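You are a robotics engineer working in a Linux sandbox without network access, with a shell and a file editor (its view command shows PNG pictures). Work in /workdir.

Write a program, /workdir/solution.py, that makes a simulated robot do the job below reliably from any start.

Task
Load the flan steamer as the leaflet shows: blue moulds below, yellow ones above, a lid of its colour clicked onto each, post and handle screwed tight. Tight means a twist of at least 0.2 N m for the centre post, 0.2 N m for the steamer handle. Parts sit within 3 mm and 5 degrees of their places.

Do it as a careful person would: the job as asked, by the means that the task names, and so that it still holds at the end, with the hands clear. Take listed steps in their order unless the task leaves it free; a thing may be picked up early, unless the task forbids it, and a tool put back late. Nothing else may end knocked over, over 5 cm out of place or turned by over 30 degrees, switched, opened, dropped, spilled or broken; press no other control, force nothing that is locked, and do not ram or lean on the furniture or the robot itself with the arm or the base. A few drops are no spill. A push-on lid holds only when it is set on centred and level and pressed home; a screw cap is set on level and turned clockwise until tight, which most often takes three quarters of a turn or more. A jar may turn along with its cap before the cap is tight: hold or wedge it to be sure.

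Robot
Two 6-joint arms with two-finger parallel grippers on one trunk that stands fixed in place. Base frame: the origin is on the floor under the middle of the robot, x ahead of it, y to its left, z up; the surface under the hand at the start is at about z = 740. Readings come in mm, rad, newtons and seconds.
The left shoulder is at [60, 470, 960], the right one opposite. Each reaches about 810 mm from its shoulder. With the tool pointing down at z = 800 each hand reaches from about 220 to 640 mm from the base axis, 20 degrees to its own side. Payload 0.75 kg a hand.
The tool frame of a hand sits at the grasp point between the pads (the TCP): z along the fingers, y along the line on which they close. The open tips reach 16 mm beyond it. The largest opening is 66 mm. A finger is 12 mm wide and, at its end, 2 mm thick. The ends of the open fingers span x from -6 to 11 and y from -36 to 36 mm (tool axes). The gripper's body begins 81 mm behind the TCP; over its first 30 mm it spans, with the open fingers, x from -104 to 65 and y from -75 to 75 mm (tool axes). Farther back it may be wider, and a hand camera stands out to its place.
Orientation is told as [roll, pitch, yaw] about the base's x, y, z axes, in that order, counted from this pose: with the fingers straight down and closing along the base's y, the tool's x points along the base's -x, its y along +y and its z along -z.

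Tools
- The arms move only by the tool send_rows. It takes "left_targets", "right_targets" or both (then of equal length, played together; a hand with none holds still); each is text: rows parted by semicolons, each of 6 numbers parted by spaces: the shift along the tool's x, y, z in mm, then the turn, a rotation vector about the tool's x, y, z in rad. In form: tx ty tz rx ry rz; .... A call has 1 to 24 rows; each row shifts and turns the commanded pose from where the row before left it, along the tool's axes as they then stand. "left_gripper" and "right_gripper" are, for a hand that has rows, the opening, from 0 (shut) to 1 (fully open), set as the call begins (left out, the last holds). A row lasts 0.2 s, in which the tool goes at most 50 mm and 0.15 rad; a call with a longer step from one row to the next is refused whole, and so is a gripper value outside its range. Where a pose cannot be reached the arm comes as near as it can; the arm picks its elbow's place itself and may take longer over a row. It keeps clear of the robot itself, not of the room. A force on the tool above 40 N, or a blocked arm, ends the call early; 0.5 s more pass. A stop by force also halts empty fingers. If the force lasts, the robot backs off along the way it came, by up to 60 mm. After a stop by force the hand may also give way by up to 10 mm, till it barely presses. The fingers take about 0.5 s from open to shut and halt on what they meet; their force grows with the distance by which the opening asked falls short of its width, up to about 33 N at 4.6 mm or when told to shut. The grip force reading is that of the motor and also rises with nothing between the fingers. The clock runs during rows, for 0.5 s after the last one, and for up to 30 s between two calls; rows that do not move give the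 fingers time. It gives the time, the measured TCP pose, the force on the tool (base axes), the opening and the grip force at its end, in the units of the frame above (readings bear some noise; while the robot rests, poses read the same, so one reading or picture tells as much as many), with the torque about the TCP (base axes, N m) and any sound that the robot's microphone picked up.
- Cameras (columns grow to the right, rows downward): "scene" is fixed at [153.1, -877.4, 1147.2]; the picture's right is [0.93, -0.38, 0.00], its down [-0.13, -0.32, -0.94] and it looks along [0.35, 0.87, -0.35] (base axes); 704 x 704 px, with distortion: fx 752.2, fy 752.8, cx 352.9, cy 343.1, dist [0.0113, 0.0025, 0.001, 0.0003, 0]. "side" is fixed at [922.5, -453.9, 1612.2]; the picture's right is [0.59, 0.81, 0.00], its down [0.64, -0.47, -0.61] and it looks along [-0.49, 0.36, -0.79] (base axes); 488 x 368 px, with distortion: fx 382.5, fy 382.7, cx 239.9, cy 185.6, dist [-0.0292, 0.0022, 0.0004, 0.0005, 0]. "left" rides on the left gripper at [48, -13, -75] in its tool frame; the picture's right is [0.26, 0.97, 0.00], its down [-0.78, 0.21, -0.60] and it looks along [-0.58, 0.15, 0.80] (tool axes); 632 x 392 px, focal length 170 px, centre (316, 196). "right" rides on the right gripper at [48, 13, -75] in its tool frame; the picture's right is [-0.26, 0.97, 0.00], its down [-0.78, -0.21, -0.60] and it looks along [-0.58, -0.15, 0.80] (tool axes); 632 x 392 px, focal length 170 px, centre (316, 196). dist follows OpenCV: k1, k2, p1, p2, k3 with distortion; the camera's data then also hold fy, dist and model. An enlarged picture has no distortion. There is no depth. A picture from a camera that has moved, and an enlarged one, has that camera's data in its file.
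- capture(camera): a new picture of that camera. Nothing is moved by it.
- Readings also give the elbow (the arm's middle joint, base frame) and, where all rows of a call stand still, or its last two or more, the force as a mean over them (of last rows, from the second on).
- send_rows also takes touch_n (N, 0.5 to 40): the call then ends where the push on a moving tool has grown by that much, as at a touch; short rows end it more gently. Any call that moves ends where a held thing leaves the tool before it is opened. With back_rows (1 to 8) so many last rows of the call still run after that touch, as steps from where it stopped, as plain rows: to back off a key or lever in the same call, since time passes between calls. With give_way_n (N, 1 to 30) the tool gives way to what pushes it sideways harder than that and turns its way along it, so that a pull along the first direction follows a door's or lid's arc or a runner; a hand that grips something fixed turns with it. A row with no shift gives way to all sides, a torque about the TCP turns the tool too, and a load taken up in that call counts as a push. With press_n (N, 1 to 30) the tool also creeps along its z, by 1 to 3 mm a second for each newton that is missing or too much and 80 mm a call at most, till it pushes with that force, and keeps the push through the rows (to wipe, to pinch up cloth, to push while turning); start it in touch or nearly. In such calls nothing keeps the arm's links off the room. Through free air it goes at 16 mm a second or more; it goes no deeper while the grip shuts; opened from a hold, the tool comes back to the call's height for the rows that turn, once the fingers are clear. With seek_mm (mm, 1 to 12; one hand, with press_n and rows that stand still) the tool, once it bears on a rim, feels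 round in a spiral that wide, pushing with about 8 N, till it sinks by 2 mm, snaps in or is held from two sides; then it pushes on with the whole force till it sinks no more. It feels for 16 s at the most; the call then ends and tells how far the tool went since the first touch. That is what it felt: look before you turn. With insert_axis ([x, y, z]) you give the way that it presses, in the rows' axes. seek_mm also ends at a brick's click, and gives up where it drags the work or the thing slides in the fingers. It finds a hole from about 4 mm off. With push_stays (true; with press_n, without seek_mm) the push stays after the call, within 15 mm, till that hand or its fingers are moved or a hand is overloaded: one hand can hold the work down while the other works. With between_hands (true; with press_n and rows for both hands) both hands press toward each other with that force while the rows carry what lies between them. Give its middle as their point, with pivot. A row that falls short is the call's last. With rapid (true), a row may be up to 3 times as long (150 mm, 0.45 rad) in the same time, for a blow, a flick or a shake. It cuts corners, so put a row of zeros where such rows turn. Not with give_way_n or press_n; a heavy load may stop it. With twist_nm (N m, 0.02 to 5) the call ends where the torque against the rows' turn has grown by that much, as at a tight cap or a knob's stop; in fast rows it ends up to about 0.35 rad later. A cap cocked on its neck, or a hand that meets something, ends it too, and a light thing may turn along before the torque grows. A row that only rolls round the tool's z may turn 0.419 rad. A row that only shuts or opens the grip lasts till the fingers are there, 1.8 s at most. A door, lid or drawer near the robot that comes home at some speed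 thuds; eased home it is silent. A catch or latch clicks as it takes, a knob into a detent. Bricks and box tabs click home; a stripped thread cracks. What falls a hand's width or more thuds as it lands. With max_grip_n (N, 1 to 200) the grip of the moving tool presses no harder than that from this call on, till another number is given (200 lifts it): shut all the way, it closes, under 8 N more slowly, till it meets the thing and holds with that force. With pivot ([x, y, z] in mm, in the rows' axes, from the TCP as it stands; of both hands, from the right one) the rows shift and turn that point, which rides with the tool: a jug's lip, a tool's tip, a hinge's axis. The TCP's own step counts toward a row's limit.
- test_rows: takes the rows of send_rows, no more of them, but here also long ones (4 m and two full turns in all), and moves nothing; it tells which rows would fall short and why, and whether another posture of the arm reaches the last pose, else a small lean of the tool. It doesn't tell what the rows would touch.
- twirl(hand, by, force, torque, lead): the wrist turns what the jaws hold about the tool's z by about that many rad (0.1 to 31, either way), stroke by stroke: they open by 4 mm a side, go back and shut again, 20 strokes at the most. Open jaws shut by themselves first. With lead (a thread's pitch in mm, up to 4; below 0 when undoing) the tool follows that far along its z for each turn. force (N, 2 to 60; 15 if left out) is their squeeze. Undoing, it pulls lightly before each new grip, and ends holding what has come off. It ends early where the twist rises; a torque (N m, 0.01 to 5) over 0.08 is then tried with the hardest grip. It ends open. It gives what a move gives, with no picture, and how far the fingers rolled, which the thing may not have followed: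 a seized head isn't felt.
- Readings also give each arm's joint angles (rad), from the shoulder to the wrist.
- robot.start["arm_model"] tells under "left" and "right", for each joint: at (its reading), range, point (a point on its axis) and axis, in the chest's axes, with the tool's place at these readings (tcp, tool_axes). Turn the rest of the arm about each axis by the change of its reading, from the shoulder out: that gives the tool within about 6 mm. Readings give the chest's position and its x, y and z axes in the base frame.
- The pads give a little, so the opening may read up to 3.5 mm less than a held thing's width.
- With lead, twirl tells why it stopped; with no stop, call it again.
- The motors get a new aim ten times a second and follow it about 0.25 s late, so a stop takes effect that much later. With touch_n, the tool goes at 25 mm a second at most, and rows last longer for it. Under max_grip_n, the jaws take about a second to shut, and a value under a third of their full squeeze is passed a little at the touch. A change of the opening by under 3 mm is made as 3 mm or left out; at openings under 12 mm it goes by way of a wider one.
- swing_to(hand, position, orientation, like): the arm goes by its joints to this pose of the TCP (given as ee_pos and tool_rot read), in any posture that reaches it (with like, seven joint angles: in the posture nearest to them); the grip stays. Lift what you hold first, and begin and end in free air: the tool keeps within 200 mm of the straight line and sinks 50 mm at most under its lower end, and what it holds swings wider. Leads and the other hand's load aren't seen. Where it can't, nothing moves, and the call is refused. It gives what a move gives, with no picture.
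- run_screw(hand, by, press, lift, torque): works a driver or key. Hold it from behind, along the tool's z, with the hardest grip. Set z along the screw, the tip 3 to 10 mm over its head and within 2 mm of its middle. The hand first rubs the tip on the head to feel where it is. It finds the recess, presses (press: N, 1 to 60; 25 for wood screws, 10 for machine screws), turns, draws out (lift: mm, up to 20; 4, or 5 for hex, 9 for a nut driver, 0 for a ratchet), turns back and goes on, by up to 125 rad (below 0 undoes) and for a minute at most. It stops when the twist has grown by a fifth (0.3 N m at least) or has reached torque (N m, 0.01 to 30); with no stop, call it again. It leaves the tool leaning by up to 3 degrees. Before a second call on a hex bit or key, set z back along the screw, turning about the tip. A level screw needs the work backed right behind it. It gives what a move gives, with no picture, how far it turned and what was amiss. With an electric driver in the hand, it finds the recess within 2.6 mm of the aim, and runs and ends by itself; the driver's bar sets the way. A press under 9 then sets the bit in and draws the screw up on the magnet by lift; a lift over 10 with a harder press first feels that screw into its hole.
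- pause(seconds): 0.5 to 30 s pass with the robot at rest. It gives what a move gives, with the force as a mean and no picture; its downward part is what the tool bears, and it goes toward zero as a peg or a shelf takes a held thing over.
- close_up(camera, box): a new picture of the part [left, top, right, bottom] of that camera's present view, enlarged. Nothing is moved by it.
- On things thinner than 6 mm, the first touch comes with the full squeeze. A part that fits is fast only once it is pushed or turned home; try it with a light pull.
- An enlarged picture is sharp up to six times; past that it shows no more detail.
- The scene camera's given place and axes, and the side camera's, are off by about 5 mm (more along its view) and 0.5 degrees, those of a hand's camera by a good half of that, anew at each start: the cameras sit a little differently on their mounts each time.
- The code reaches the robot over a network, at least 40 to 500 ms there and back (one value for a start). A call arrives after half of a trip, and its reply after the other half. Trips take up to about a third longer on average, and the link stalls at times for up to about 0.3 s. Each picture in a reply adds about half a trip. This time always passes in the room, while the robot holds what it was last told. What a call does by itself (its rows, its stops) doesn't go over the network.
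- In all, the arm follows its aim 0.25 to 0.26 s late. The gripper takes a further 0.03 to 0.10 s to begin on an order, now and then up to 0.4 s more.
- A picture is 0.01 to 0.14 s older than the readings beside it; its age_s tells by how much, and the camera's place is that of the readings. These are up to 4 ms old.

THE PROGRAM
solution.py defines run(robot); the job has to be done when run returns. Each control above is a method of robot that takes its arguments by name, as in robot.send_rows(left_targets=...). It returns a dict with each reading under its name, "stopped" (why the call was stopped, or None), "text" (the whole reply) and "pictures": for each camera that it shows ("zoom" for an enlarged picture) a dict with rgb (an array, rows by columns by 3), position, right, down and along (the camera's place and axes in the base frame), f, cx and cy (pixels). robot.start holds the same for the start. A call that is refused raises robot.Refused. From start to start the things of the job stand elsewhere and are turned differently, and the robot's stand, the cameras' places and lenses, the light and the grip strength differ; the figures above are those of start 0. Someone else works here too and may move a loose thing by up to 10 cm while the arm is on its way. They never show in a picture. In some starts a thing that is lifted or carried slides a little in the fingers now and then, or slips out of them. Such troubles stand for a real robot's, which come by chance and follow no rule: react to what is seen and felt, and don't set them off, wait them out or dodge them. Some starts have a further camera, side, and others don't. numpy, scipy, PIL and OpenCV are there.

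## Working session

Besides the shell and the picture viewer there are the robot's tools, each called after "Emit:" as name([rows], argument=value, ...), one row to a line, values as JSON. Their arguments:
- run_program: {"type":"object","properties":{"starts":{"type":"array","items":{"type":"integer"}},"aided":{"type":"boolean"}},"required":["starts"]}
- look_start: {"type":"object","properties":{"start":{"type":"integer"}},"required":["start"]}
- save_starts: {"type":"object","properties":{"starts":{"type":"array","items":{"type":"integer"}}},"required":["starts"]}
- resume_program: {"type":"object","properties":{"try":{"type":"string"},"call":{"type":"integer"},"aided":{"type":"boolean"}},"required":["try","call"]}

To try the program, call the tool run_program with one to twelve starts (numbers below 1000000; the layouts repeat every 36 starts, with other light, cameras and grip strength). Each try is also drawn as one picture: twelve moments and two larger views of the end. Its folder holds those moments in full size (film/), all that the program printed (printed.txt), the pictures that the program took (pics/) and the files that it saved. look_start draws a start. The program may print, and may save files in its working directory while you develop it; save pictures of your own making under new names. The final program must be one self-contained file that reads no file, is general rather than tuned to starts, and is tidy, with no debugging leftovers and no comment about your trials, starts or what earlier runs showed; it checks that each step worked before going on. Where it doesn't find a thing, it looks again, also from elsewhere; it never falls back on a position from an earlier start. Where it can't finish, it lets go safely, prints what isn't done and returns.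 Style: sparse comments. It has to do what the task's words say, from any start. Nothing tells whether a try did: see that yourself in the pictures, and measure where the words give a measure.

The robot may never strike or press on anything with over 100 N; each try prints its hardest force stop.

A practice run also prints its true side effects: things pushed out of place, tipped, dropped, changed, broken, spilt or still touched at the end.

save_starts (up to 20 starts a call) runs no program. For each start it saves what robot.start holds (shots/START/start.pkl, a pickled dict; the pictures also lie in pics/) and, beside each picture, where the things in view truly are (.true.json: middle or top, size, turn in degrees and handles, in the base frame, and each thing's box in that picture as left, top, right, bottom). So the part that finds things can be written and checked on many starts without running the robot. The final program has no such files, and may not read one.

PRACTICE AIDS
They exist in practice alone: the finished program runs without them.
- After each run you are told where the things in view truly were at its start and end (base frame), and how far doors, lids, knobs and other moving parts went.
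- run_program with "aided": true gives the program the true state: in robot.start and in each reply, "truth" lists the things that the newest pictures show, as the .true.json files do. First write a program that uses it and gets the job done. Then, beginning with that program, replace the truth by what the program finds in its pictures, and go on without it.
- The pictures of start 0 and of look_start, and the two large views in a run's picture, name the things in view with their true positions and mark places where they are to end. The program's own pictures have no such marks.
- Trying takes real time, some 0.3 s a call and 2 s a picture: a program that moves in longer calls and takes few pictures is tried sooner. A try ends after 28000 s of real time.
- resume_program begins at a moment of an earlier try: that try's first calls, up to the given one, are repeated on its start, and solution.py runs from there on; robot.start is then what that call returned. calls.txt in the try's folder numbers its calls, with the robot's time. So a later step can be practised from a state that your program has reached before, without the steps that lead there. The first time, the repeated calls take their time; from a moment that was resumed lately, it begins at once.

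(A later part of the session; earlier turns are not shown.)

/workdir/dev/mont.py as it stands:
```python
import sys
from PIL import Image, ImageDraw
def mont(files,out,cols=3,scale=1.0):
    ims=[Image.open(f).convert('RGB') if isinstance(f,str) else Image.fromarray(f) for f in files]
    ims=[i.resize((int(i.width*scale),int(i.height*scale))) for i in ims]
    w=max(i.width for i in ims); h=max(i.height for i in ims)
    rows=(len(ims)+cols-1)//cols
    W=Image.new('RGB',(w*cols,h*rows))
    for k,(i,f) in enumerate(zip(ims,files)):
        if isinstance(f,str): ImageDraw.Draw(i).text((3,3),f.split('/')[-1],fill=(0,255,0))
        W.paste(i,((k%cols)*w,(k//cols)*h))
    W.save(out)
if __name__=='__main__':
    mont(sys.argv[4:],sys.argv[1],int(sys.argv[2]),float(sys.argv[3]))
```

View /workdir/dev/m_end038.png

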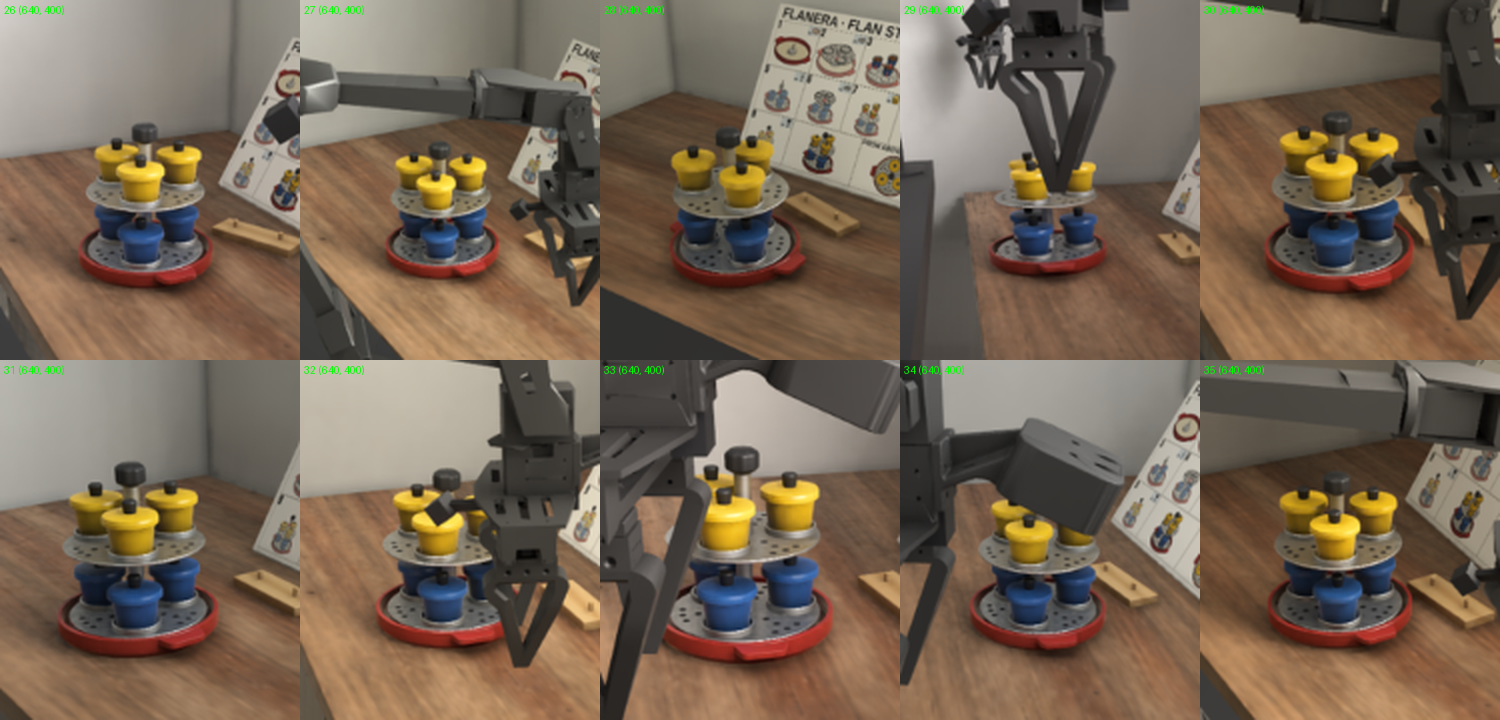

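```bash
cd /workdir; for s in 29 34; do ls runs/038_start$s/pics/*.png | tail -2; tail -45 runs/038_start$s/calls.txt | tr '\n' ';'; echo; done; python dev/mont.py dev/m.png 2 1 $(ls runs/038_start29/pics/*.png | tail -1) $(ls runs/038_start34/pics/*.png | tail -1)
```

```text
runs/038_start29/pics/632_zoom.png
runs/038_start29/pics/634_zoom.png
573 676.6 s send_rows;574 677.8 s send_rows;575 679.0 s send_rows;576 679.1 s close_up;577 681.5 s send_rows;578 683.1 s send_rows;579 683.2 s close_up;580 687.7 s send_rows;581 690.8 s send_rows;582 690.9 s close_up;583 692.6 s send_rows;584 692.8 s close_up;585 694.4 s send_rows;586 696.6 s send_rows;587 698.4 s send_rows;588 702.8 s send_rows;589 703.8 s send_rows;590 707.4 s send_rows;591 708.6 s send_rows;592 713.8 s send_rows;593 714.8 s send_rows;594 718.6 s send_rows;595 720.4 s send_rows;596 726.0 s send_rows;597 727.0 s send_rows;598 730.6 s send_rows;599 731.8 s send_rows;600 739.6 s send_rows;601 745.0 s send_rows;602 748.6 s send_rows;603 749.6 s send_rows;604 750.4 s swing_to;605 751.8 s send_rows;606 753.5 s send_rows;607 754.6 s send_rows;608 755.6 s send_rows;609 756.6 s send_rows;610 757.6 s send_rows;611 758.7 s send_rows;612 759.7 s send_rows;613 760.7 s send_rows;614 761.7 s send_rows;615 763.0 s send_rows;616 764.6 s send_rows;617 767.6 s send_rows;
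runs/038_start34/pics/885_zoom.png
runs/038_start34/pics/887_zoom.png
859 1244.8 s send_rows;860 1246.2 s send_rows;861 1249.4 s send_rows;862 1250.7 s send_rows;863 1255.1 s send_rows;864 1256.7 s send_rows;865 1259.8 s send_rows;866 1261.7 s send_rows;867 1267.6 s send_rows;868 1269.0 s send_rows;869 1272.2 s send_rows;870 1273.5 s send_rows;871 1279.1 s send_rows;872 1281.0 s send_rows;873 1284.2 s send_rows;874 1286.0 s send_rows;875 1291.2 s send_rows;876 1292.6 s send_rows;877 1295.8 s send_rows;878 1297.2 s send_rows;879 1306.8 s send_rows;880 1308.7 s send_rows;881 1310.3 s send_rows;882 1313.5 s send_rows;883 1314.8 s send_rows;884 1321.2 s send_rows;885 1322.3 s send_rows;886 1323.2 s swing_to;887 1325.2 s send_rows;888 1326.5 s send_rows;889 1327.7 s send_rows;890 1328.8 s send_rows;891 1330.0 s send_rows;892 1331.1 s send_rows;893 1332.3 s send_rows;894 1333.4 s send_rows;895 1334.5 s send_rows;896 1335.7 s send_rows;897 1336.9 s send_rows;898 1338.0 s send_rows;899 1339.1 s send_rows;900 1341.1 s send_rows;901 1342.5 s send_rows;902 1344.2 s send_rows;903 1347.8 s send_rows;
```

View /workdir/dev/m.png

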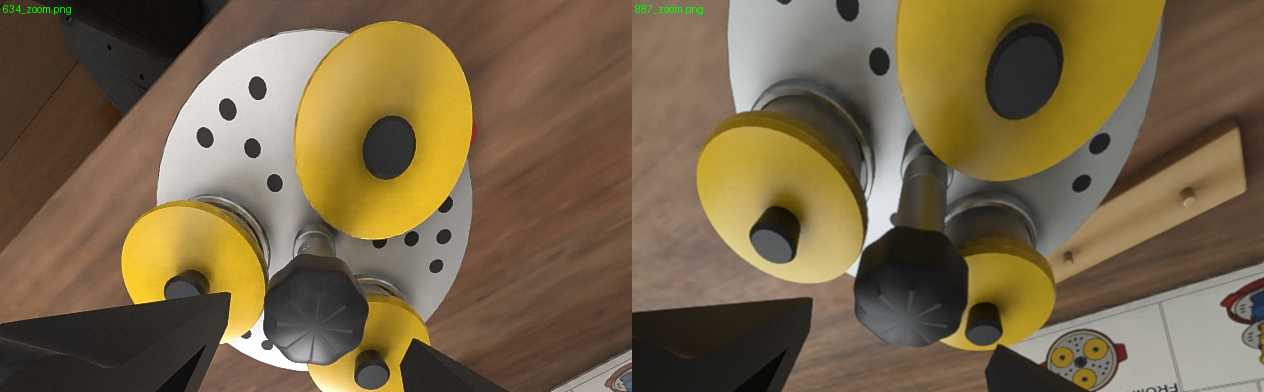

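View /workdir/runs/038_start34/film.png

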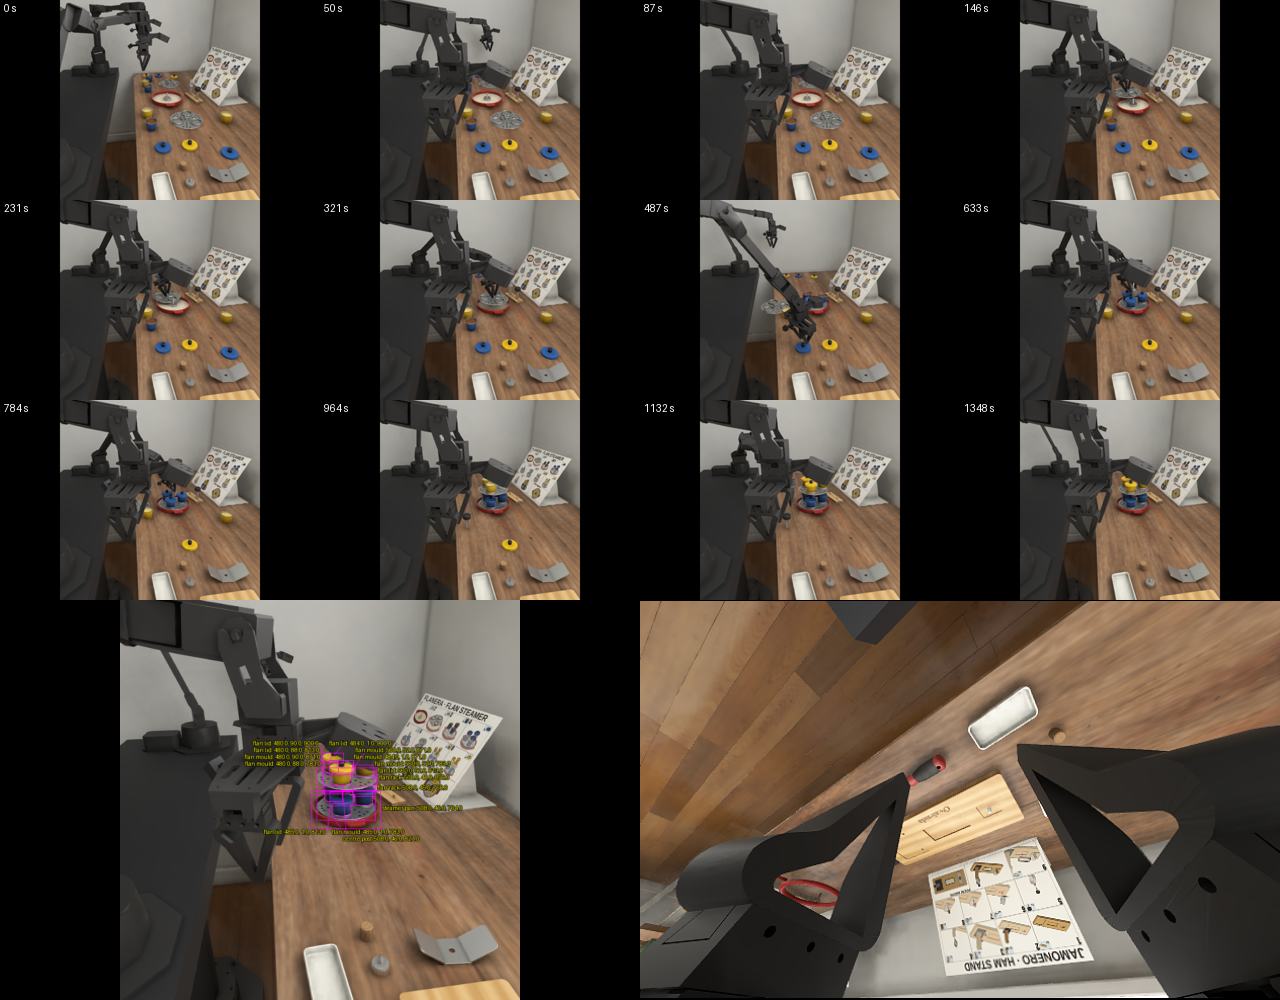

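```bash
cd /workdir; for s in 30 34; do awk '$2>80 && $2<330 && ($4=="close_up"||$4=="capture"){printf "%s@%s:%s ",$1,$2,$4}' runs/038_start$s/calls.txt; echo; ls runs/038_start$s/pics/*.png | head -70 | xargs -n1 basename | tr '\n' ' '; echo; done; cat dev/play.py | head -60
```

```text
73@82.1:close_up 75@83.7:close_up 77@86.8:close_up 78@87.4:capture 80@89.1:close_up 84@93.4:close_up 86@96.7:close_up 88@98.2:close_up 90@99.6:close_up 92@101.1:close_up 95@104.4:close_up 97@108.1:close_up 101@113.9:close_up 103@117.6:close_up 107@123.8:close_up 109@127.3:close_up 113@133.5:close_up 115@137.0:close_up 119@142.1:close_up 121@145.2:close_up 125@151.1:close_up 127@154.2:close_up 131@160.3:close_up 133@163.5:close_up 137@169.2:close_up 139@172.4:close_up 143@178.4:close_up 145@181.6:close_up 149@187.3:close_up 151@190.6:close_up 155@196.5:close_up 157@199.7:close_up 161@205.6:close_up 163@208.9:close_up 167@215.0:close_up 169@218.3:close_up 173@224.4:close_up 175@227.8:close_up 179@233.7:close_up 181@237.0:close_up 185@243.3:close_up 187@246.7:close_up 191@252.8:close_up 193@256.1:close_up 196@259.9:capture 206@278.9:capture 207@279.3:close_up 208@282.4:close_up 210@288.9:close_up 215@296.1:capture 216@296.5:close_up 218@299.9:close_up 220@301.7:close_up 222@303.7:close_up 223@304.2:capture 225@305.9:close_up 229@310.2:close_up 231@312.2:close_up 233@313.9:close_up 235@315.4:close_up 237@316.9:close_up 239@318.3:close_up 242@321.4:close_up 245@325.7:close_up 247@328.0:close_up 
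000_left.png 000_right.png 000_scene.png 000_side.png 006_left.png 007_zoom.png 009_left.png 011_zoom.png 012_zoom.png 013_zoom.png 014_zoom.png 015_zoom.png 018_left.png 019_zoom.png 020_zoom.png 021_zoom.png 022_zoom.png 023_zoom.png 024_zoom.png 026_left.png 027_zoom.png 029_zoom.png 030_zoom.png 032_left.png 033_zoom.png 035_zoom.png 036_zoom.png 037_zoom.png 038_zoom.png 042_right.png 043_zoom.png 046_right.png 047_zoom.png 048_zoom.png 049_zoom.png 050_zoom.png 051_zoom.png 054_right.png 055_zoom.png 056_zoom.png 058_right.png 062_left.png 064_left.png 067_left.png 069_left.png 072_left.png 074_left.png 078_right.png 081_right.png 083_right.png 084_zoom.png 087_zoom.png 089_zoom.png 091_zoom.png 092_right.png 095_zoom.png 100_zoom.png 102_zoom.png 104_zoom.png 107_zoom.png 109_zoom.png 113_zoom.png 115_zoom.png 120_zoom.png 123_zoom.png 127_zoom.png 130_zoom.png 135_zoom.png 137_zoom.png 142_zoom.png 
71@81.3:capture 74@86.9:capture 75@87.4:close_up 78@95.7:close_up 79@96.3:capture 81@98.2:close_up 83@99.7:close_up 87@104.2:close_up 89@107.8:close_up 90@108.2:capture 98@125.8:close_up 100@127.8:close_up 102@131.1:close_up 103@131.9:capture 105@133.7:close_up 107@135.3:close_up 109@136.8:close_up 113@141.3:close_up 115@144.9:close_up 117@146.7:close_up 120@150.2:close_up 122@152.5:close_up 126@157.5:close_up 128@159.9:close_up 132@164.7:close_up 134@167.1:close_up 138@172.0:close_up 140@174.3:close_up 144@179.2:close_up 146@181.5:close_up 150@186.5:close_up 152@188.8:close_up 156@193.7:close_up 158@196.0:close_up 162@201.1:close_up 164@203.4:close_up 168@208.5:close_up 170@210.9:close_up 174@215.9:close_up 176@218.2:close_up 180@223.4:close_up 182@225.7:close_up 186@230.8:close_up 188@233.1:close_up 192@238.2:close_up 194@240.6:close_up 198@245.5:close_up 200@247.9:close_up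 204@252.9:close_up 206@255.3:close_up 210@260.6:close_up 212@263.9:close_up 216@270.2:close_up 218@273.4:close_up 221@277.3:close_up 223@281.6:close_up 224@283.0:capture 230@292.6:close_up 235@298.9:capture 236@299.3:close_up 238@302.6:close_up 240@304.6:close_up 242@308.0:close_up 243@308.7:capture 245@310.5:close_up 249@314.9:close_up 251@318.9:close_up 253@320.7:close_up 255@322.2:close_up 258@325.7:close_up 
000_left.png 000_right.png 000_scene.png 000_side.png 006_left.png 007_zoom.png 010_left.png 011_zoom.png 012_zoom.png 013_zoom.png 014_zoom.png 015_zoom.png 018_left.png 019_zoom.png 020_zoom.png 021_zoom.png 023_left.png 024_zoom.png 027_left.png 028_zoom.png 032_right.png 033_zoom.png 035_right.png 036_zoom.png 037_zoom.png 039_zoom.png 040_zoom.png 041_zoom.png 043_right.png 044_zoom.png 047_right.png 050_left.png 053_left.png 054_zoom.png 056_left.png 057_zoom.png 058_zoom.png 059_zoom.png 061_zoom.png 063_left.png 064_zoom.png 065_zoom.png 068_left.png 070_left.png 071_zoom.png 075_right.png 078_right.png 079_zoom.png 081_right.png 084_right.png 088_left.png 089_zoom.png 093_zoom.png 094_right.png 096_zoom.png 098_zoom.png 103_zoom.png 106_zoom.png 107_right.png 117_zoom.png 119_zoom.png 122_zoom.png 123_left.png 125_zoom.png 127_zoom.png 129_zoom.png 134_zoom.png 136_zoom.png 139_zoom.png 142_zoom.png 
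import re,sys,numpy as np
for d in sys.argv[1:]:
    print('==',d); last=None; ev=''
    for l in open(d+'/log.txt'):
        if l.startswith(('MOUNT','ALIGN','TIGHTEN','RELAY')): ev=' '.join(l.split()[:3])+' '+(re.search(r'(left|right) tilt \d+',l) or [''])[0]
        if l.startswith('   press') and 'True' in l: ev+=' press '+l[l.index('['):l.index(']')+1]
        if l.startswith('TRUTH'):
            T=[(n,*map(float,v)) for n,*v in re.findall(r'(\w+)\(([-\d.]+) ([-\d.]+) ([-\d.]+) y([-\d.]+) t([-\d.]+)\)',l)]
            out=[]
            for r in [t for t in T if t[0]=='rack']:
                s='rack%d(%d,%d y%d t%d)'%(r[3],r[1],r[2],(r[4]+90+60)%120-60,r[5]); ms=[]
                for m in [t for t in T if t[0]=='mould' and abs(t[3]-r[3]-3)<10]:
                    dx,dy=m[1]-r[1],m[2]-r[2]; a=np.degrees(np.arctan2(dy,dx)); ms.append((round(a/120)%3,'[%d: r%+.1f t%+.1f z%d tilt%d]'%(round(a/120)%3,np.hypot(dx,dy)-52,np.radians((a-r[4]-90+60)%120-60)*52,m[3]-r[3],m[5])))
                out.append(s+' '+' '.join(m for _,m in sorted(ms)))
            o=' || '.join(out)
            if o!=last and o: print(ev.ljust(58),o)
            last=o
```

```bash
cd /workdir; python dev/mont.py dev/m.png 3 0.75 runs/038_start30/pics/{089,095,100,102,104,107}_zoom.png runs/038_start34/pics/{119,122,125,127,129,134}_zoom.png
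```

```text
(no output)
```

View /workdir/dev/m.png

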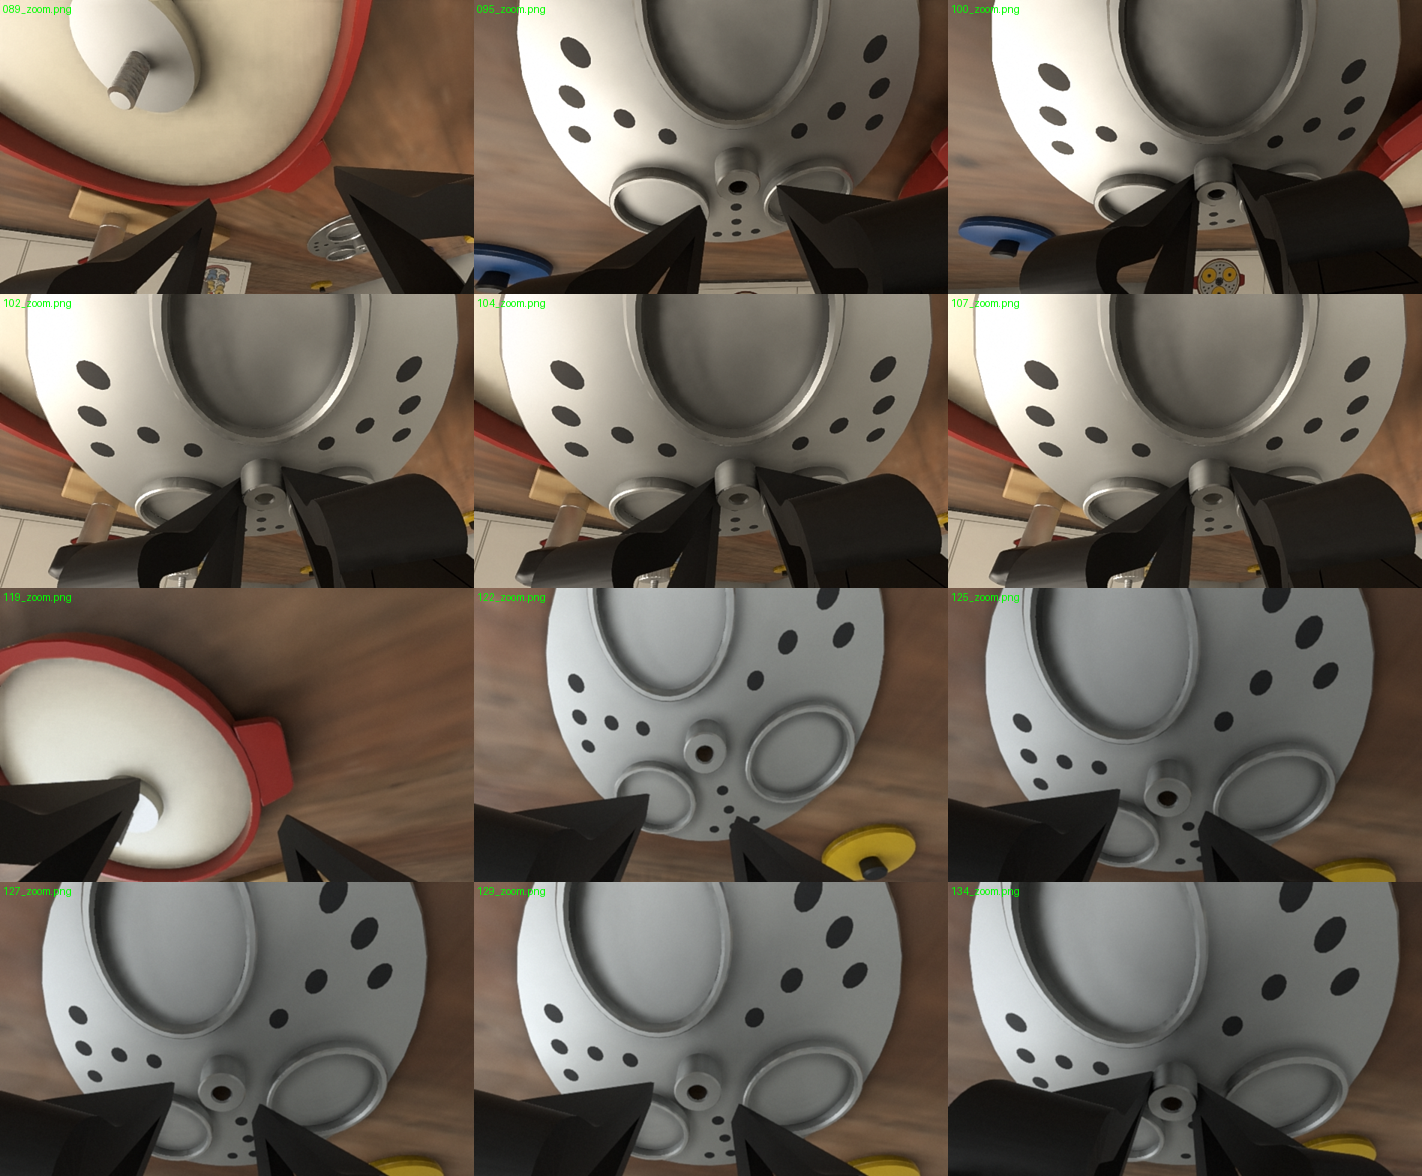

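```bash
cd /workdir; grep -h "^While" runs/0{2[5-9],3*}*/printed.txt 2>/dev/null | sed 's/\[.*\]/[]/' | sort | uniq -c | sort -rn | head -40; grep -l "steamer is not where\|rack doesn't go" runs/*/printed.txt | tr '\n' ' '; cat dev/full.py; cat dev/hooks.py; cat dev/dbg.py; cat dev/lg.sh
```

```text
     12 While setting a blue lid in its place: the blue lid doesn't go into its place.
      8 While setting a post in its place: the post can't be taken where it lies.
      8 While setting a blue mould in its place: the blue mould slipped out of the fingers.
      6 While setting a post in its place: the post slipped out of the fingers.
      4 While turning the rack: the pan can't be found.
      4 While turning the rack: the left hand has no way to [].
      4 While tightening the handle: the left hand has no way to [].
      4 While setting a yellow mould in its place: the yellow mould is not where it was.
      4 While setting a handle in its place: the handle can't be taken where it lies.
      4 While setting a blue lid in its place: the blue lid slipped out of the fingers.
      4 While setting a blue lid in its place: the blue lid is not where it was.
      3 While setting a yellow mould in its place: the yellow mould slipped out of the fingers.
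      3 While setting a yellow lid in its place: the yellow lid is not where it was.
      3 While setting a rack in its place: the steamer is not where it was.
      3 While setting a rack in its place: the rack is not where it was.
      3 While setting a blue mould in its place: the blue mould is not where it was.
      3 While setting a blue lid in its place: the left hand can't reach [].
      2 While setting a rack in its place: the rack slipped out of the fingers.
      2 While setting a rack in its place: the rack doesn't go into its place.
      2 While setting a rack in its place: the left hand can't reach [].
      2 While setting a blue mould in its place: a yellow mould has been moved.
      2 While setting a blue lid in its place: the blue lid can't be taken where it lies.
      1 While turning the rack: the steamer is not where it was.
      1 While setting a yellow lid in its place: the yellow lid slipped out of the fingers.
      1 While setting a yellow lid in its place: the right hand can't reach [].
      1 While setting a yellow lid in its place: the left hand can't reach [].
      1 While setting a post in its place: the post is not where it was.
      1 While setting a handle in its place: the handle doesn't go into its place.
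      1 While setting a blue lid in its place: a blue lid has been moved.
      1 While bringing the handle within reach: the handle slipped out of the fingers.
runs/020_start0/printed.txt runs/020_start1/printed.txt runs/021_start0/printed.txt runs/021_start1/printed.txt runs/021_start2/printed.txt runs/021_start3/printed.txt runs/022_start14/printed.txt runs/022_start17/printed.txt runs/027_start78/printed.txt runs/038_start29/printed.txt runs/038_start30/printed.txt runs/038_start34/printed.txt def compare(job, reply):
    T = reply.get('truth', [])
    for t in job.things:
        c = apply(t.pose, [0, 0, t.shape.height / 2]); u = min(T, key=lambda u: apart(u['centre'], c)) if T else None
        log('THING', t.kind.name, t.at, 'yaw %.1f' % (yaw_of(t.pose) / DEG), *((u['name'], c - u['centre']) if u and apart(u['centre'], c) < 45 else ()))
_log, TROUBLES = log, []
def log(*a, **k):
    _log(*a, **k)
    if a[0] == "TROUBLE":
        TROUBLES.append(str(a[1])[:28])
        if TROUBLES[-6:].count(TROUBLES[-1]) >= 4 and "slipped" not in TROUBLES[-1] + str(a[1]): raise SystemExit
_mark = mark
def mark(job, name):
    if name == "finding the parts": compare(job, job.robot.start)
    log("TRUTH", *["%s(%.1f %.1f %.1f y%.1f t%.1f)" % (t["name"].split()[-1], t["centre"][0], t["centre"][1], t["foot_top_z"][0], t["yaw"], t["tilt"]) for t in job.robot.seen if apart(t["centre"], job.pan.at) < 100])
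    _mark(job, name)
    if "STOP" in globals() and STOP(job): raise SystemExit
def run(robot):
    job = restore(robot) if "STATE" in globals() else Job(Counted(robot))
    try:
        undone = job.work()
    except SystemExit:
        return print("stopped")
    job.withdraw()
    r = snap(job.robot, "end", job.pan.at + [0, 0, 100], 260)
    print(f"Not done: {undone}" if undone else "The steamer is loaded.", "t", job.left.reply["time"], "calls", job.robot.calls)


import pickle, time
from PIL import Image
np.set_printoptions(linewidth=220, suppress=True, precision=1)
LOG = open("log.txt", "w")
COUNT = [0]


def log(*a, level=1):
    print(*[round(float(v), 2) if isinstance(v, (float, np.floating)) else v for v in a], file=LOG, flush=True)


def show(name, *fits):
    COUNT[0] += 1
    im = None
    for f in fits:
        im = overlay(f, None, im)
    cv2.putText(im, "%d %s " % (COUNT[0], name) + " ".join("%.2f/%d" % (f.share, f.count) for f in fits), (4, im.shape[0] - 6), 0, 0.5, (255, 255, 0))
    Image.fromarray(im).save("v%03d.jpg" % COUNT[0], quality=88)
    log("  v%03d" % COUNT[0], name, *["| %s lean %.1f yaw %.1f sh %.2f n %d" % (f.pose[:3, 3], lean_of(f.pose) / DEG, yaw_of(f.pose) / DEG, f.share, f.count) for f in fits])


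FITS = []
_view_init, _fit_init, _show = View.__init__, Fit.__init__, show
def _vi(self, picture, pose, hidden=()):
    _view_init(self, picture, pose, hidden); self.src = (list(picture["position"]), picture["f"], picture["cx"], picture["cy"]); self.hidden = hidden
def _fi(self, view, pose, parts, others=(), *a, **k):
    self.args = (pose, a, k, view.pose); _fit_init(self, view, pose, parts, others, *a, **k)
View.__init__, Fit.__init__ = _vi, _fi
def show(name, f):
    _show(name, f)
    nm = lambda L: [([k.name for k in ALL_KINDS() if k.shape is s][0], p) for s, p in L]
    with open("fits.pkl", "ab") as o:
        pickle.dump(dict(n=COUNT[0], name=name, src=f.view.src, hidden=f.view.hidden, args=f.args, parts=nm(f.parts), others=nm(f.others), pose=f.pose, share=f.share), o)


def snap(robot, name, centre, size=160, camera="scene"):
    p = robot.start["pictures"][camera]
    d = np.array(centre) - p["position"]
    z = d @ p["along"]
    u, v, h = p["cx"] + p["f"] * (d @ p["right"]) / z, p["cy"] + p["f"] * (d @ p["down"]) / z, p["f"] * size / z / 2
    r = robot.close_up(camera=camera, box=[int(u - h), int(v - h), int(u - h) + int(2 * h), int(v - h) + int(2 * h)])
    COUNT[0] += 1
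    im = r["pictures"]["zoom"]["rgb"].copy()
    cv2.putText(im, "%d %s" % (COUNT[0], name), (4, 16), 0, 0.6, (255, 255, 0))
    Image.fromarray(im).save("s%03d.jpg" % COUNT[0], quality=88)
    return r


RECORDS = []


def record(arm, r):
    extra = [l for l in r["text"].split("\n") if not l.startswith(("left_", "right_", "time", "chest", "left joints", "right joints", "truth"))]
    if extra and hasattr(arm, "aim"):
        log("  TEXT", r["time"], extra, [k for k in r if not k.startswith(("left", "right", "time", "chest")) and k not in ("text", "stopped", "pictures", "truth")])
    if hasattr(arm, "aim"):
        RECORDS.append((arm.name, r["time"], arm.q, arm.aim.copy(), arm.jacobian(arm.q, arm.fk(arm.q)[:3, 3]), r[arm.name + "_wrist_force"], r[arm.name + "_ft_torque"]))
        pickle.dump(RECORDS, open("records.pkl", "wb"))


class Counted:
    def __init__(self, robot, calls=0):
        self.inner, self.start, self.Refused, self.calls, self.spent = robot, robot.start, robot.Refused, calls, {}
        self.seen = []

    def __getattr__(self, name):
        def call(**kw):
            t = time.time()
            r = getattr(self.inner, name)(**kw)
            self.calls += 1
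            if r.get("truth") and r.get("pictures"): self.seen = r["truth"]
            s = self.spent.setdefault(name, [0, 0]); s[0] += 1; s[1] += round(time.time() - t, 2)
            return r
        return call


def plain(x, seen):
    """Object graph -> picklable data that names its classes."""
    if isinstance(x, Kind):
        return ("kind", x.name)
    if isinstance(x, Shape):
        return ("shape", [k.name for k in ALL_KINDS() if k.shape is x][0])
    if isinstance(x, Counted):
        return ("robot",)
    if type(x).__name__ in ("Job", "Bench", "Arm", "Thing", "Seat"):
        if id(x) not in seen:
            seen[id(x)] = None
            seen[id(x)] = (type(x).__name__, {k: plain(v, seen) for k, v in vars(x).items() if k != "reply"})
        return ("obj", id(x))
    if isinstance(x, (list, tuple)):
        return ("seq", [plain(v, seen) for v in x])
    if isinstance(x, dict):
        return ("dict", [(plain(k, seen), plain(v, seen)) for k, v in x.items()])
    return ("val", x)


def ALL_KINDS():
    return [v for v in globals().values() if isinstance(v, Kind)] + [*MOULD_KINDS.values(), *LID_KINDS.values()]


def mark(job, name):
    seen = {}
    root = plain(job, seen)
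    start = dict(job.robot.start); start["pictures"] = {k: dict(v, rgb=v["rgb"].shape) for k, v in start["pictures"].items()}
    pickle.dump((root, seen, start, job.robot.calls, COUNT[0]), open("state%d.pkl" % job.robot.calls, "wb"))
    log("MARK", name, "call", job.robot.calls, "t", job.left.reply["time"] if job.left.reply["time"] > job.right.reply["time"] else job.right.reply["time"], {k: (v[0], round(v[1])) for k, v in job.robot.spent.items()})


def restore(robot):
    import base64, zlib
    root, seen, start, calls, COUNT[0] = pickle.loads(zlib.decompress(base64.b64decode(STATE)))
    start["pictures"] = {k: dict(v, rgb=np.zeros(v["rgb"], np.uint8)) for k, v in start["pictures"].items()}
    robot = Counted(robot, calls); robot.start = start
    made = {i: object.__new__(globals()[c]) for i, (c, _) in seen.items()}
    def build(x):
        t = x[0]
        if t in ("kind", "shape"):
            k = [k for k in ALL_KINDS() if k.name == x[1]][0]
            return k if t == "kind" else k.shape
        return robot if t == "robot" else made[x[1]] if t == "obj" else [build(v) for v in x[1]] if t == "seq" else {build(k): build(v) for k, v in x[1]} if t == "dict" else x[1]
    for i, (c, d) in seen.items():
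        vars(made[i]).update({k: build(v) for k, v in d.items()})
    job = build(root)
    r = robot.pause(seconds=0.5)
    for a in job.arms:
        a.take(r)
    return job


def peek(job):
    if "PEEK" not in globals(): return []
    T = job.robot.capture(camera="side" if "side" in job.robot.start["pictures"] else "scene").get("truth", [])
    return ["%s(%.0f %.0f y%.0f t%.0f)" % (t["name"].split()[-1], *t["centre"][:2], t["yaw"], t["tilt"]) for t in T if apart(t["centre"], job.pan.at) < 35]
def overlay(fit, text='', im=None):
    v=fit.view
    if im is None:
        im=np.clip(v.rgb*1.15,0,255).astype(np.uint8)
        im[(v.free==0)&(np.indices(v.free.shape).sum(0)%6==0)]=(90,0,90)
    P,N,C=fit.edges()
    if len(P):
        uv=v.project(P); off=v.match(uv,N,C,3); sc=v.scale(P.mean(0))
        for (x,y),o,c in zip(uv,off,C):
            col=(255,0,0) if np.isnan(o) or abs(o)>max(1,0.3*sc) else (0,255,0) if c.any() else (0,255,255)
            cv2.rectangle(im,(int(x),int(y)),(int(x)+1,int(y)+1),col,-1)
    if text is not None:
        cv2.putText(im,'%s sh %.2f n %d'%(text,fit.share,fit.count),(4,im.shape[0]-6),0,0.45,(255,255,0))
    return im
#!/bin/bash
grep -v "TEXT\|^   slid\|  move\|TRUTH\|   settle " /workdir/runs/$1/log.txt | sed 's/ {.swing_to.*//' | cut -c1-${2:-170}
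```

```bash
cd /workdir/dev; grep -n "def look_at_seat" -A62 p4_job.py; grep -n "def look_at_stud" -A10 p4_job.py; grep -n "def recover" -A75 p4_job.py; grep -n "def sight_family" -A18 p3_task.py; grep -n "def park" -B10 -A5 p3_task.py
```

```text
174:    def look_at_seat(self, arm, seat, search, touching=False):
175-        thing, root = arm.load, seat.root()
176-        view = arm.view(np.r_[seat.surroundings(search), thing.cloud(5, arm.hand @ thing.held)])
177-        seen = self.sight_load(arm, view)
178-        if thing.kind is not RACK_KIND:
179-            self.sight_family(arm, view, root, search, steady=len(self.family(root)) > 3 and not touching)
180-        elif search > 10:  # a rack hides its seat, so only a clear change counts
181-            fit = self.fit_family(view, root, search)
182-            if fit.good(0.6, 60) and apart(fit.pose[:3, 3], root.at) > 6:
183-                self.carry_along(root, fit.pose)
184-        log("   off", difference(thing.pose, seat.pose())[:5] * [1, 1, 1, 57, 57])  #D
185-        return seen
186-
187-    def insert(self, arm, seat):
188-        thing, engage = arm.load, arm.load.kind.engage
189-        goal = self.bring(arm, seat)
190-        self.look_at_seat(arm, seat, 30)
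191-        for _ in range(4):
192-            arm.move(goal(engage + 4), pace=12, focus=thing.held[:3, 3])
193-            self.look_at_seat(arm, seat, 3)
194-            if seat.takes(thing.pose, 0.9, engage + 8, 2 * DEG):
195-                break
196-        for k, nudge in enumerate(NUDGES if thing.kind is RACK_KIND else NUDGES[:7]):
197-            if k:
198-                arm.move(raised(arm.hand, 3), frame(nudge) @ goal(engage + 3), pace=8, focus=thing.held[:3, 3])
199-            for _ in range(2):
200-                arm.move(frame(nudge) @ goal(max(engage - 8, -2)), pace=6, focus=thing.held[:3, 3], free=False)
201-                miss = (arm.hand @ thing.held)[:3, 3] - seat.pose()[:3, 3]
202-                log("   down", k, miss, arm.reply[arm.name + "_wrist_force"])  #D
203-                if miss[2] < engage - 2.8 or k or apart(miss, nudge) < 0.8:
204-                    break
205-                nudge = -miss * [1, 1, 0]
206-            if miss[2] < engage - 2.8:
207-                if engage > 8:
208-                    arm.move(frame(nudge) @ goal(-2), pace=8, focus=thing.held[:3, 3], free=False)
209-                if not self.look_at_seat(arm, seat, 3, True) and thing.kind in SCREWS:
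210-                    break
211-                if seat.takes(thing.pose, 4, 3, 6 * DEG):
212-                    return
213-                arm.move(raised(arm.hand, engage + 3), pace=8, focus=thing.held[:3, 3])
214-                self.look_at_seat(arm, seat, 3)
215-        raise Trouble(f"the {thing.kind.name} doesn't go into its place")
216-
217-    def let_go(self, arm, thing):
218-        arm.load = None
219-        arm.grip(thing.kind.gape, 2)
220-        arm.move(raised(arm.hand, thing.shape.height - thing.kind.pinch + 40), pace=15)
221-
222-    def set_aside(self, arm, seats):
223-        thing = arm.load
224-        for seat in seats:
225-            if self.posture(arm, thing, seat.pose(), inv(thing.held))[1] is not None:
226-                goal = self.bring(arm, seat)
227-                self.sight_load(arm, arm.view(thing.cloud(8, arm.hand @ thing.held)))
228-                self.review(arm)
229-                self.touch_down(arm, goal)
230-                thing.pose, thing.floor = arm.hand @ thing.held, TABLE if lean_of(seat.pose()) < DEG else None
231-                return self.let_go(arm, thing)
232-        self.touch_down(arm, lambda height, hand=arm.hand: raised(hand, height - headroom(
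233-            thing.cloud(0, hand @ thing.held), pillars(t for t in self.things if t is not thing), 0)))
234-        thing.pose = arm.hand @ thing.held
235-        self.forget(thing)
236-        self.let_go(arm, thing)
305:    def look_at_stud(self, arm, rack, grasp, seat):
306-        """Looks with the empty hand from where it will hold the rack, which then hides the stud."""
307-        turn, root = self.turn_at(arm, rack, seat, grasp), seat.root()
308-        for height, search in ((STUD + 50, 30), (STUD + 10, 4)):
309-            self.travel(arm, raised(seat.pose(turn) @ grasp, height), FULL_WIDTH)
310-            self.sight_family(arm, arm.view(root.cloud(search + 5)), root, search, learn=True)
311-
312-    def click_on(self, arm, seat):
313-        """Presses the held lid until it clicks."""
314-        lid = arm.load
315-        for attempt in range(3):
503:    def recover(self):
504-        """Frees the hands after a step that went wrong; a load is stood on the table."""
505-        for arm in self.arms:
506-            if arm in self.parked:
507-                continue
508-            thing = arm.load
509-            if thing and arm.width < 0.6 * thing.kind.width:
510-                thing.pose, arm.load = arm.hand @ thing.held, None
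511-                self.forget(thing)
512-            if not arm.load and arm.width > 6:
513-                arm.grip(arm.width + 14, 2)
514-            if arm.path([raised(arm.hand, 45)], 15) and (arm.load or arm.reserve < 16):
515-                arm.sync()
516-                if arm.hand[2, 3] < TABLE + 200:
517-                    arm.move(raised(arm.hand, 45), pace=15)
518-            else:
519-                arm.untwist()
520-            if arm.load:
521-                self.sight_load(arm, arm.view(thing.cloud(12, arm.hand @ thing.held)))
522-                self.set_aside(arm, self.spare_seats(thing, lean_of(inv(thing.held) @ frame(R=DOWN)) > 58 * DEG))
523-
524-    def work(self):
525-        """Gives None when all is done, else the step at which it gave up."""
526-        words, setbacks, trouble, known = "finding the parts", 0, None, {kind: kind.count for kind in KINDS}
527-        while setbacks < 30:
528-            try:
529-                if trouble:
530-                    self.recover()
531-                if self.missing(PAN_KIND):
532-                    self.survey()
533-                for kind in KINDS:
534-                    if len(self.all(kind)) < known[kind]:
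535-                        self.search(kind)
536-                    known[kind] = len(self.all(kind))
537-                mark(self, words)  #D
538-                if not self.to_do():
539-                    return None
540-                words, step, subject = self.to_do()
541-                if step == self.mount and not self.loose(subject[0].kind):
542-                    self.search(subject[0].kind)
543-                    if not self.loose(subject[0].kind):
544-                        return f"{words} (none was found)"
545-                step(subject)
546-                trouble = None
547-            except Exception as error:
548-                print(f"While {words}: {error}.")
549-                log("TROUBLE", error, "" if isinstance(error, (Trouble, self.robot.Refused)) else __import__("traceback").format_exc())  #D
550-                setbacks, trouble = setbacks + 1, error
551-            for arm in self.arms:
552-                arm.reserve = (arm.reserve + 8) % 32 if isinstance(trouble, Short) else 0
553-        return words
554-
555-    def withdraw(self):
556-        """Takes both hands clear; a load that is left is set down first."""
557-        for attempt in range(3):
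558-            try:
559-                if attempt or any(arm.load for arm in self.arms):
560-                    self.recover()
561-                for arm in self.arms:
562-                    if arm not in self.parked:
563-                        self.park(arm)
564-                return
565-            except Exception as error:
566-                print(f"While withdrawing: {error}.")
567-
568-
569-def run(robot):
570-    job = Job(robot)
571-    undone = job.work()
572-    job.withdraw()
573-    print(f"Not done: {undone}, and all that follows." if undone else "The steamer is loaded.")
251:    def sight_family(self, arm, view, root, search, learn=False, steady=False):
252-        fit, before = self.fit_family(view, root, search, steady), root.pose
253-        if fit.good(0.4, 40):
254-            self.carry_along(root, fit.pose)
255-            if root.kind is RACK_KIND and sum(self.settle(view, t) for t in self.things if t.base is root) > 0.4:
256-                fit = self.fit_group(view, root, root.pose, (3, 3, 0.004 if steady else 0.02, 0.03), 1)
257-                show("settled", fit)  #D
258-        if fit.good(0.5, 40):
259-            return self.carry_along(root, arm.calibrate(fit, root.floor) @ fit.pose if learn else fit.pose)
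260-        self.carry_along(root, before)
261-        if search > 5:
262-            self.tuned = [other for other in self.tuned if other is not arm]
263-            raise Trouble("the steamer is not where it was")
264-
265-    def settle(self, view, thing):
266-        """Follows a mould or a screw within its play on the rack; tells how far it had moved."""
267-        fit, rack = self.fit_group(view, thing, thing.pose, (0.8, 0.4, 0.005, 0.001), 2.5), thing.base
268-        if not fit.good(0.45, 40):
269-            return 0
142-    # ---- travelling
143-
144-    def travel(self, arm, goal, width=None, **options):
145-        """Takes the hand to the goal, over all that stands or might have been put in between."""
146-        for other in self.arms:
147-            if other is not arm and other not in self.parked:
148-                self.park(other)
149-        self.parked = [other for other in self.parked if other is not arm]
150-        self.cross(arm, goal, width, **options)
151-
152:    def park(self, arm):
153-        self.cross(arm, frame((300, 540 * arm.side, TABLE + 270), tool_axes(0.3 * arm.side, 0)), FULL_WIDTH)
154-        self.parked.append(arm)
155-
156-    def cross(self, arm, goal, width, **options):
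157-        start, load = arm.hand, arm.load
```

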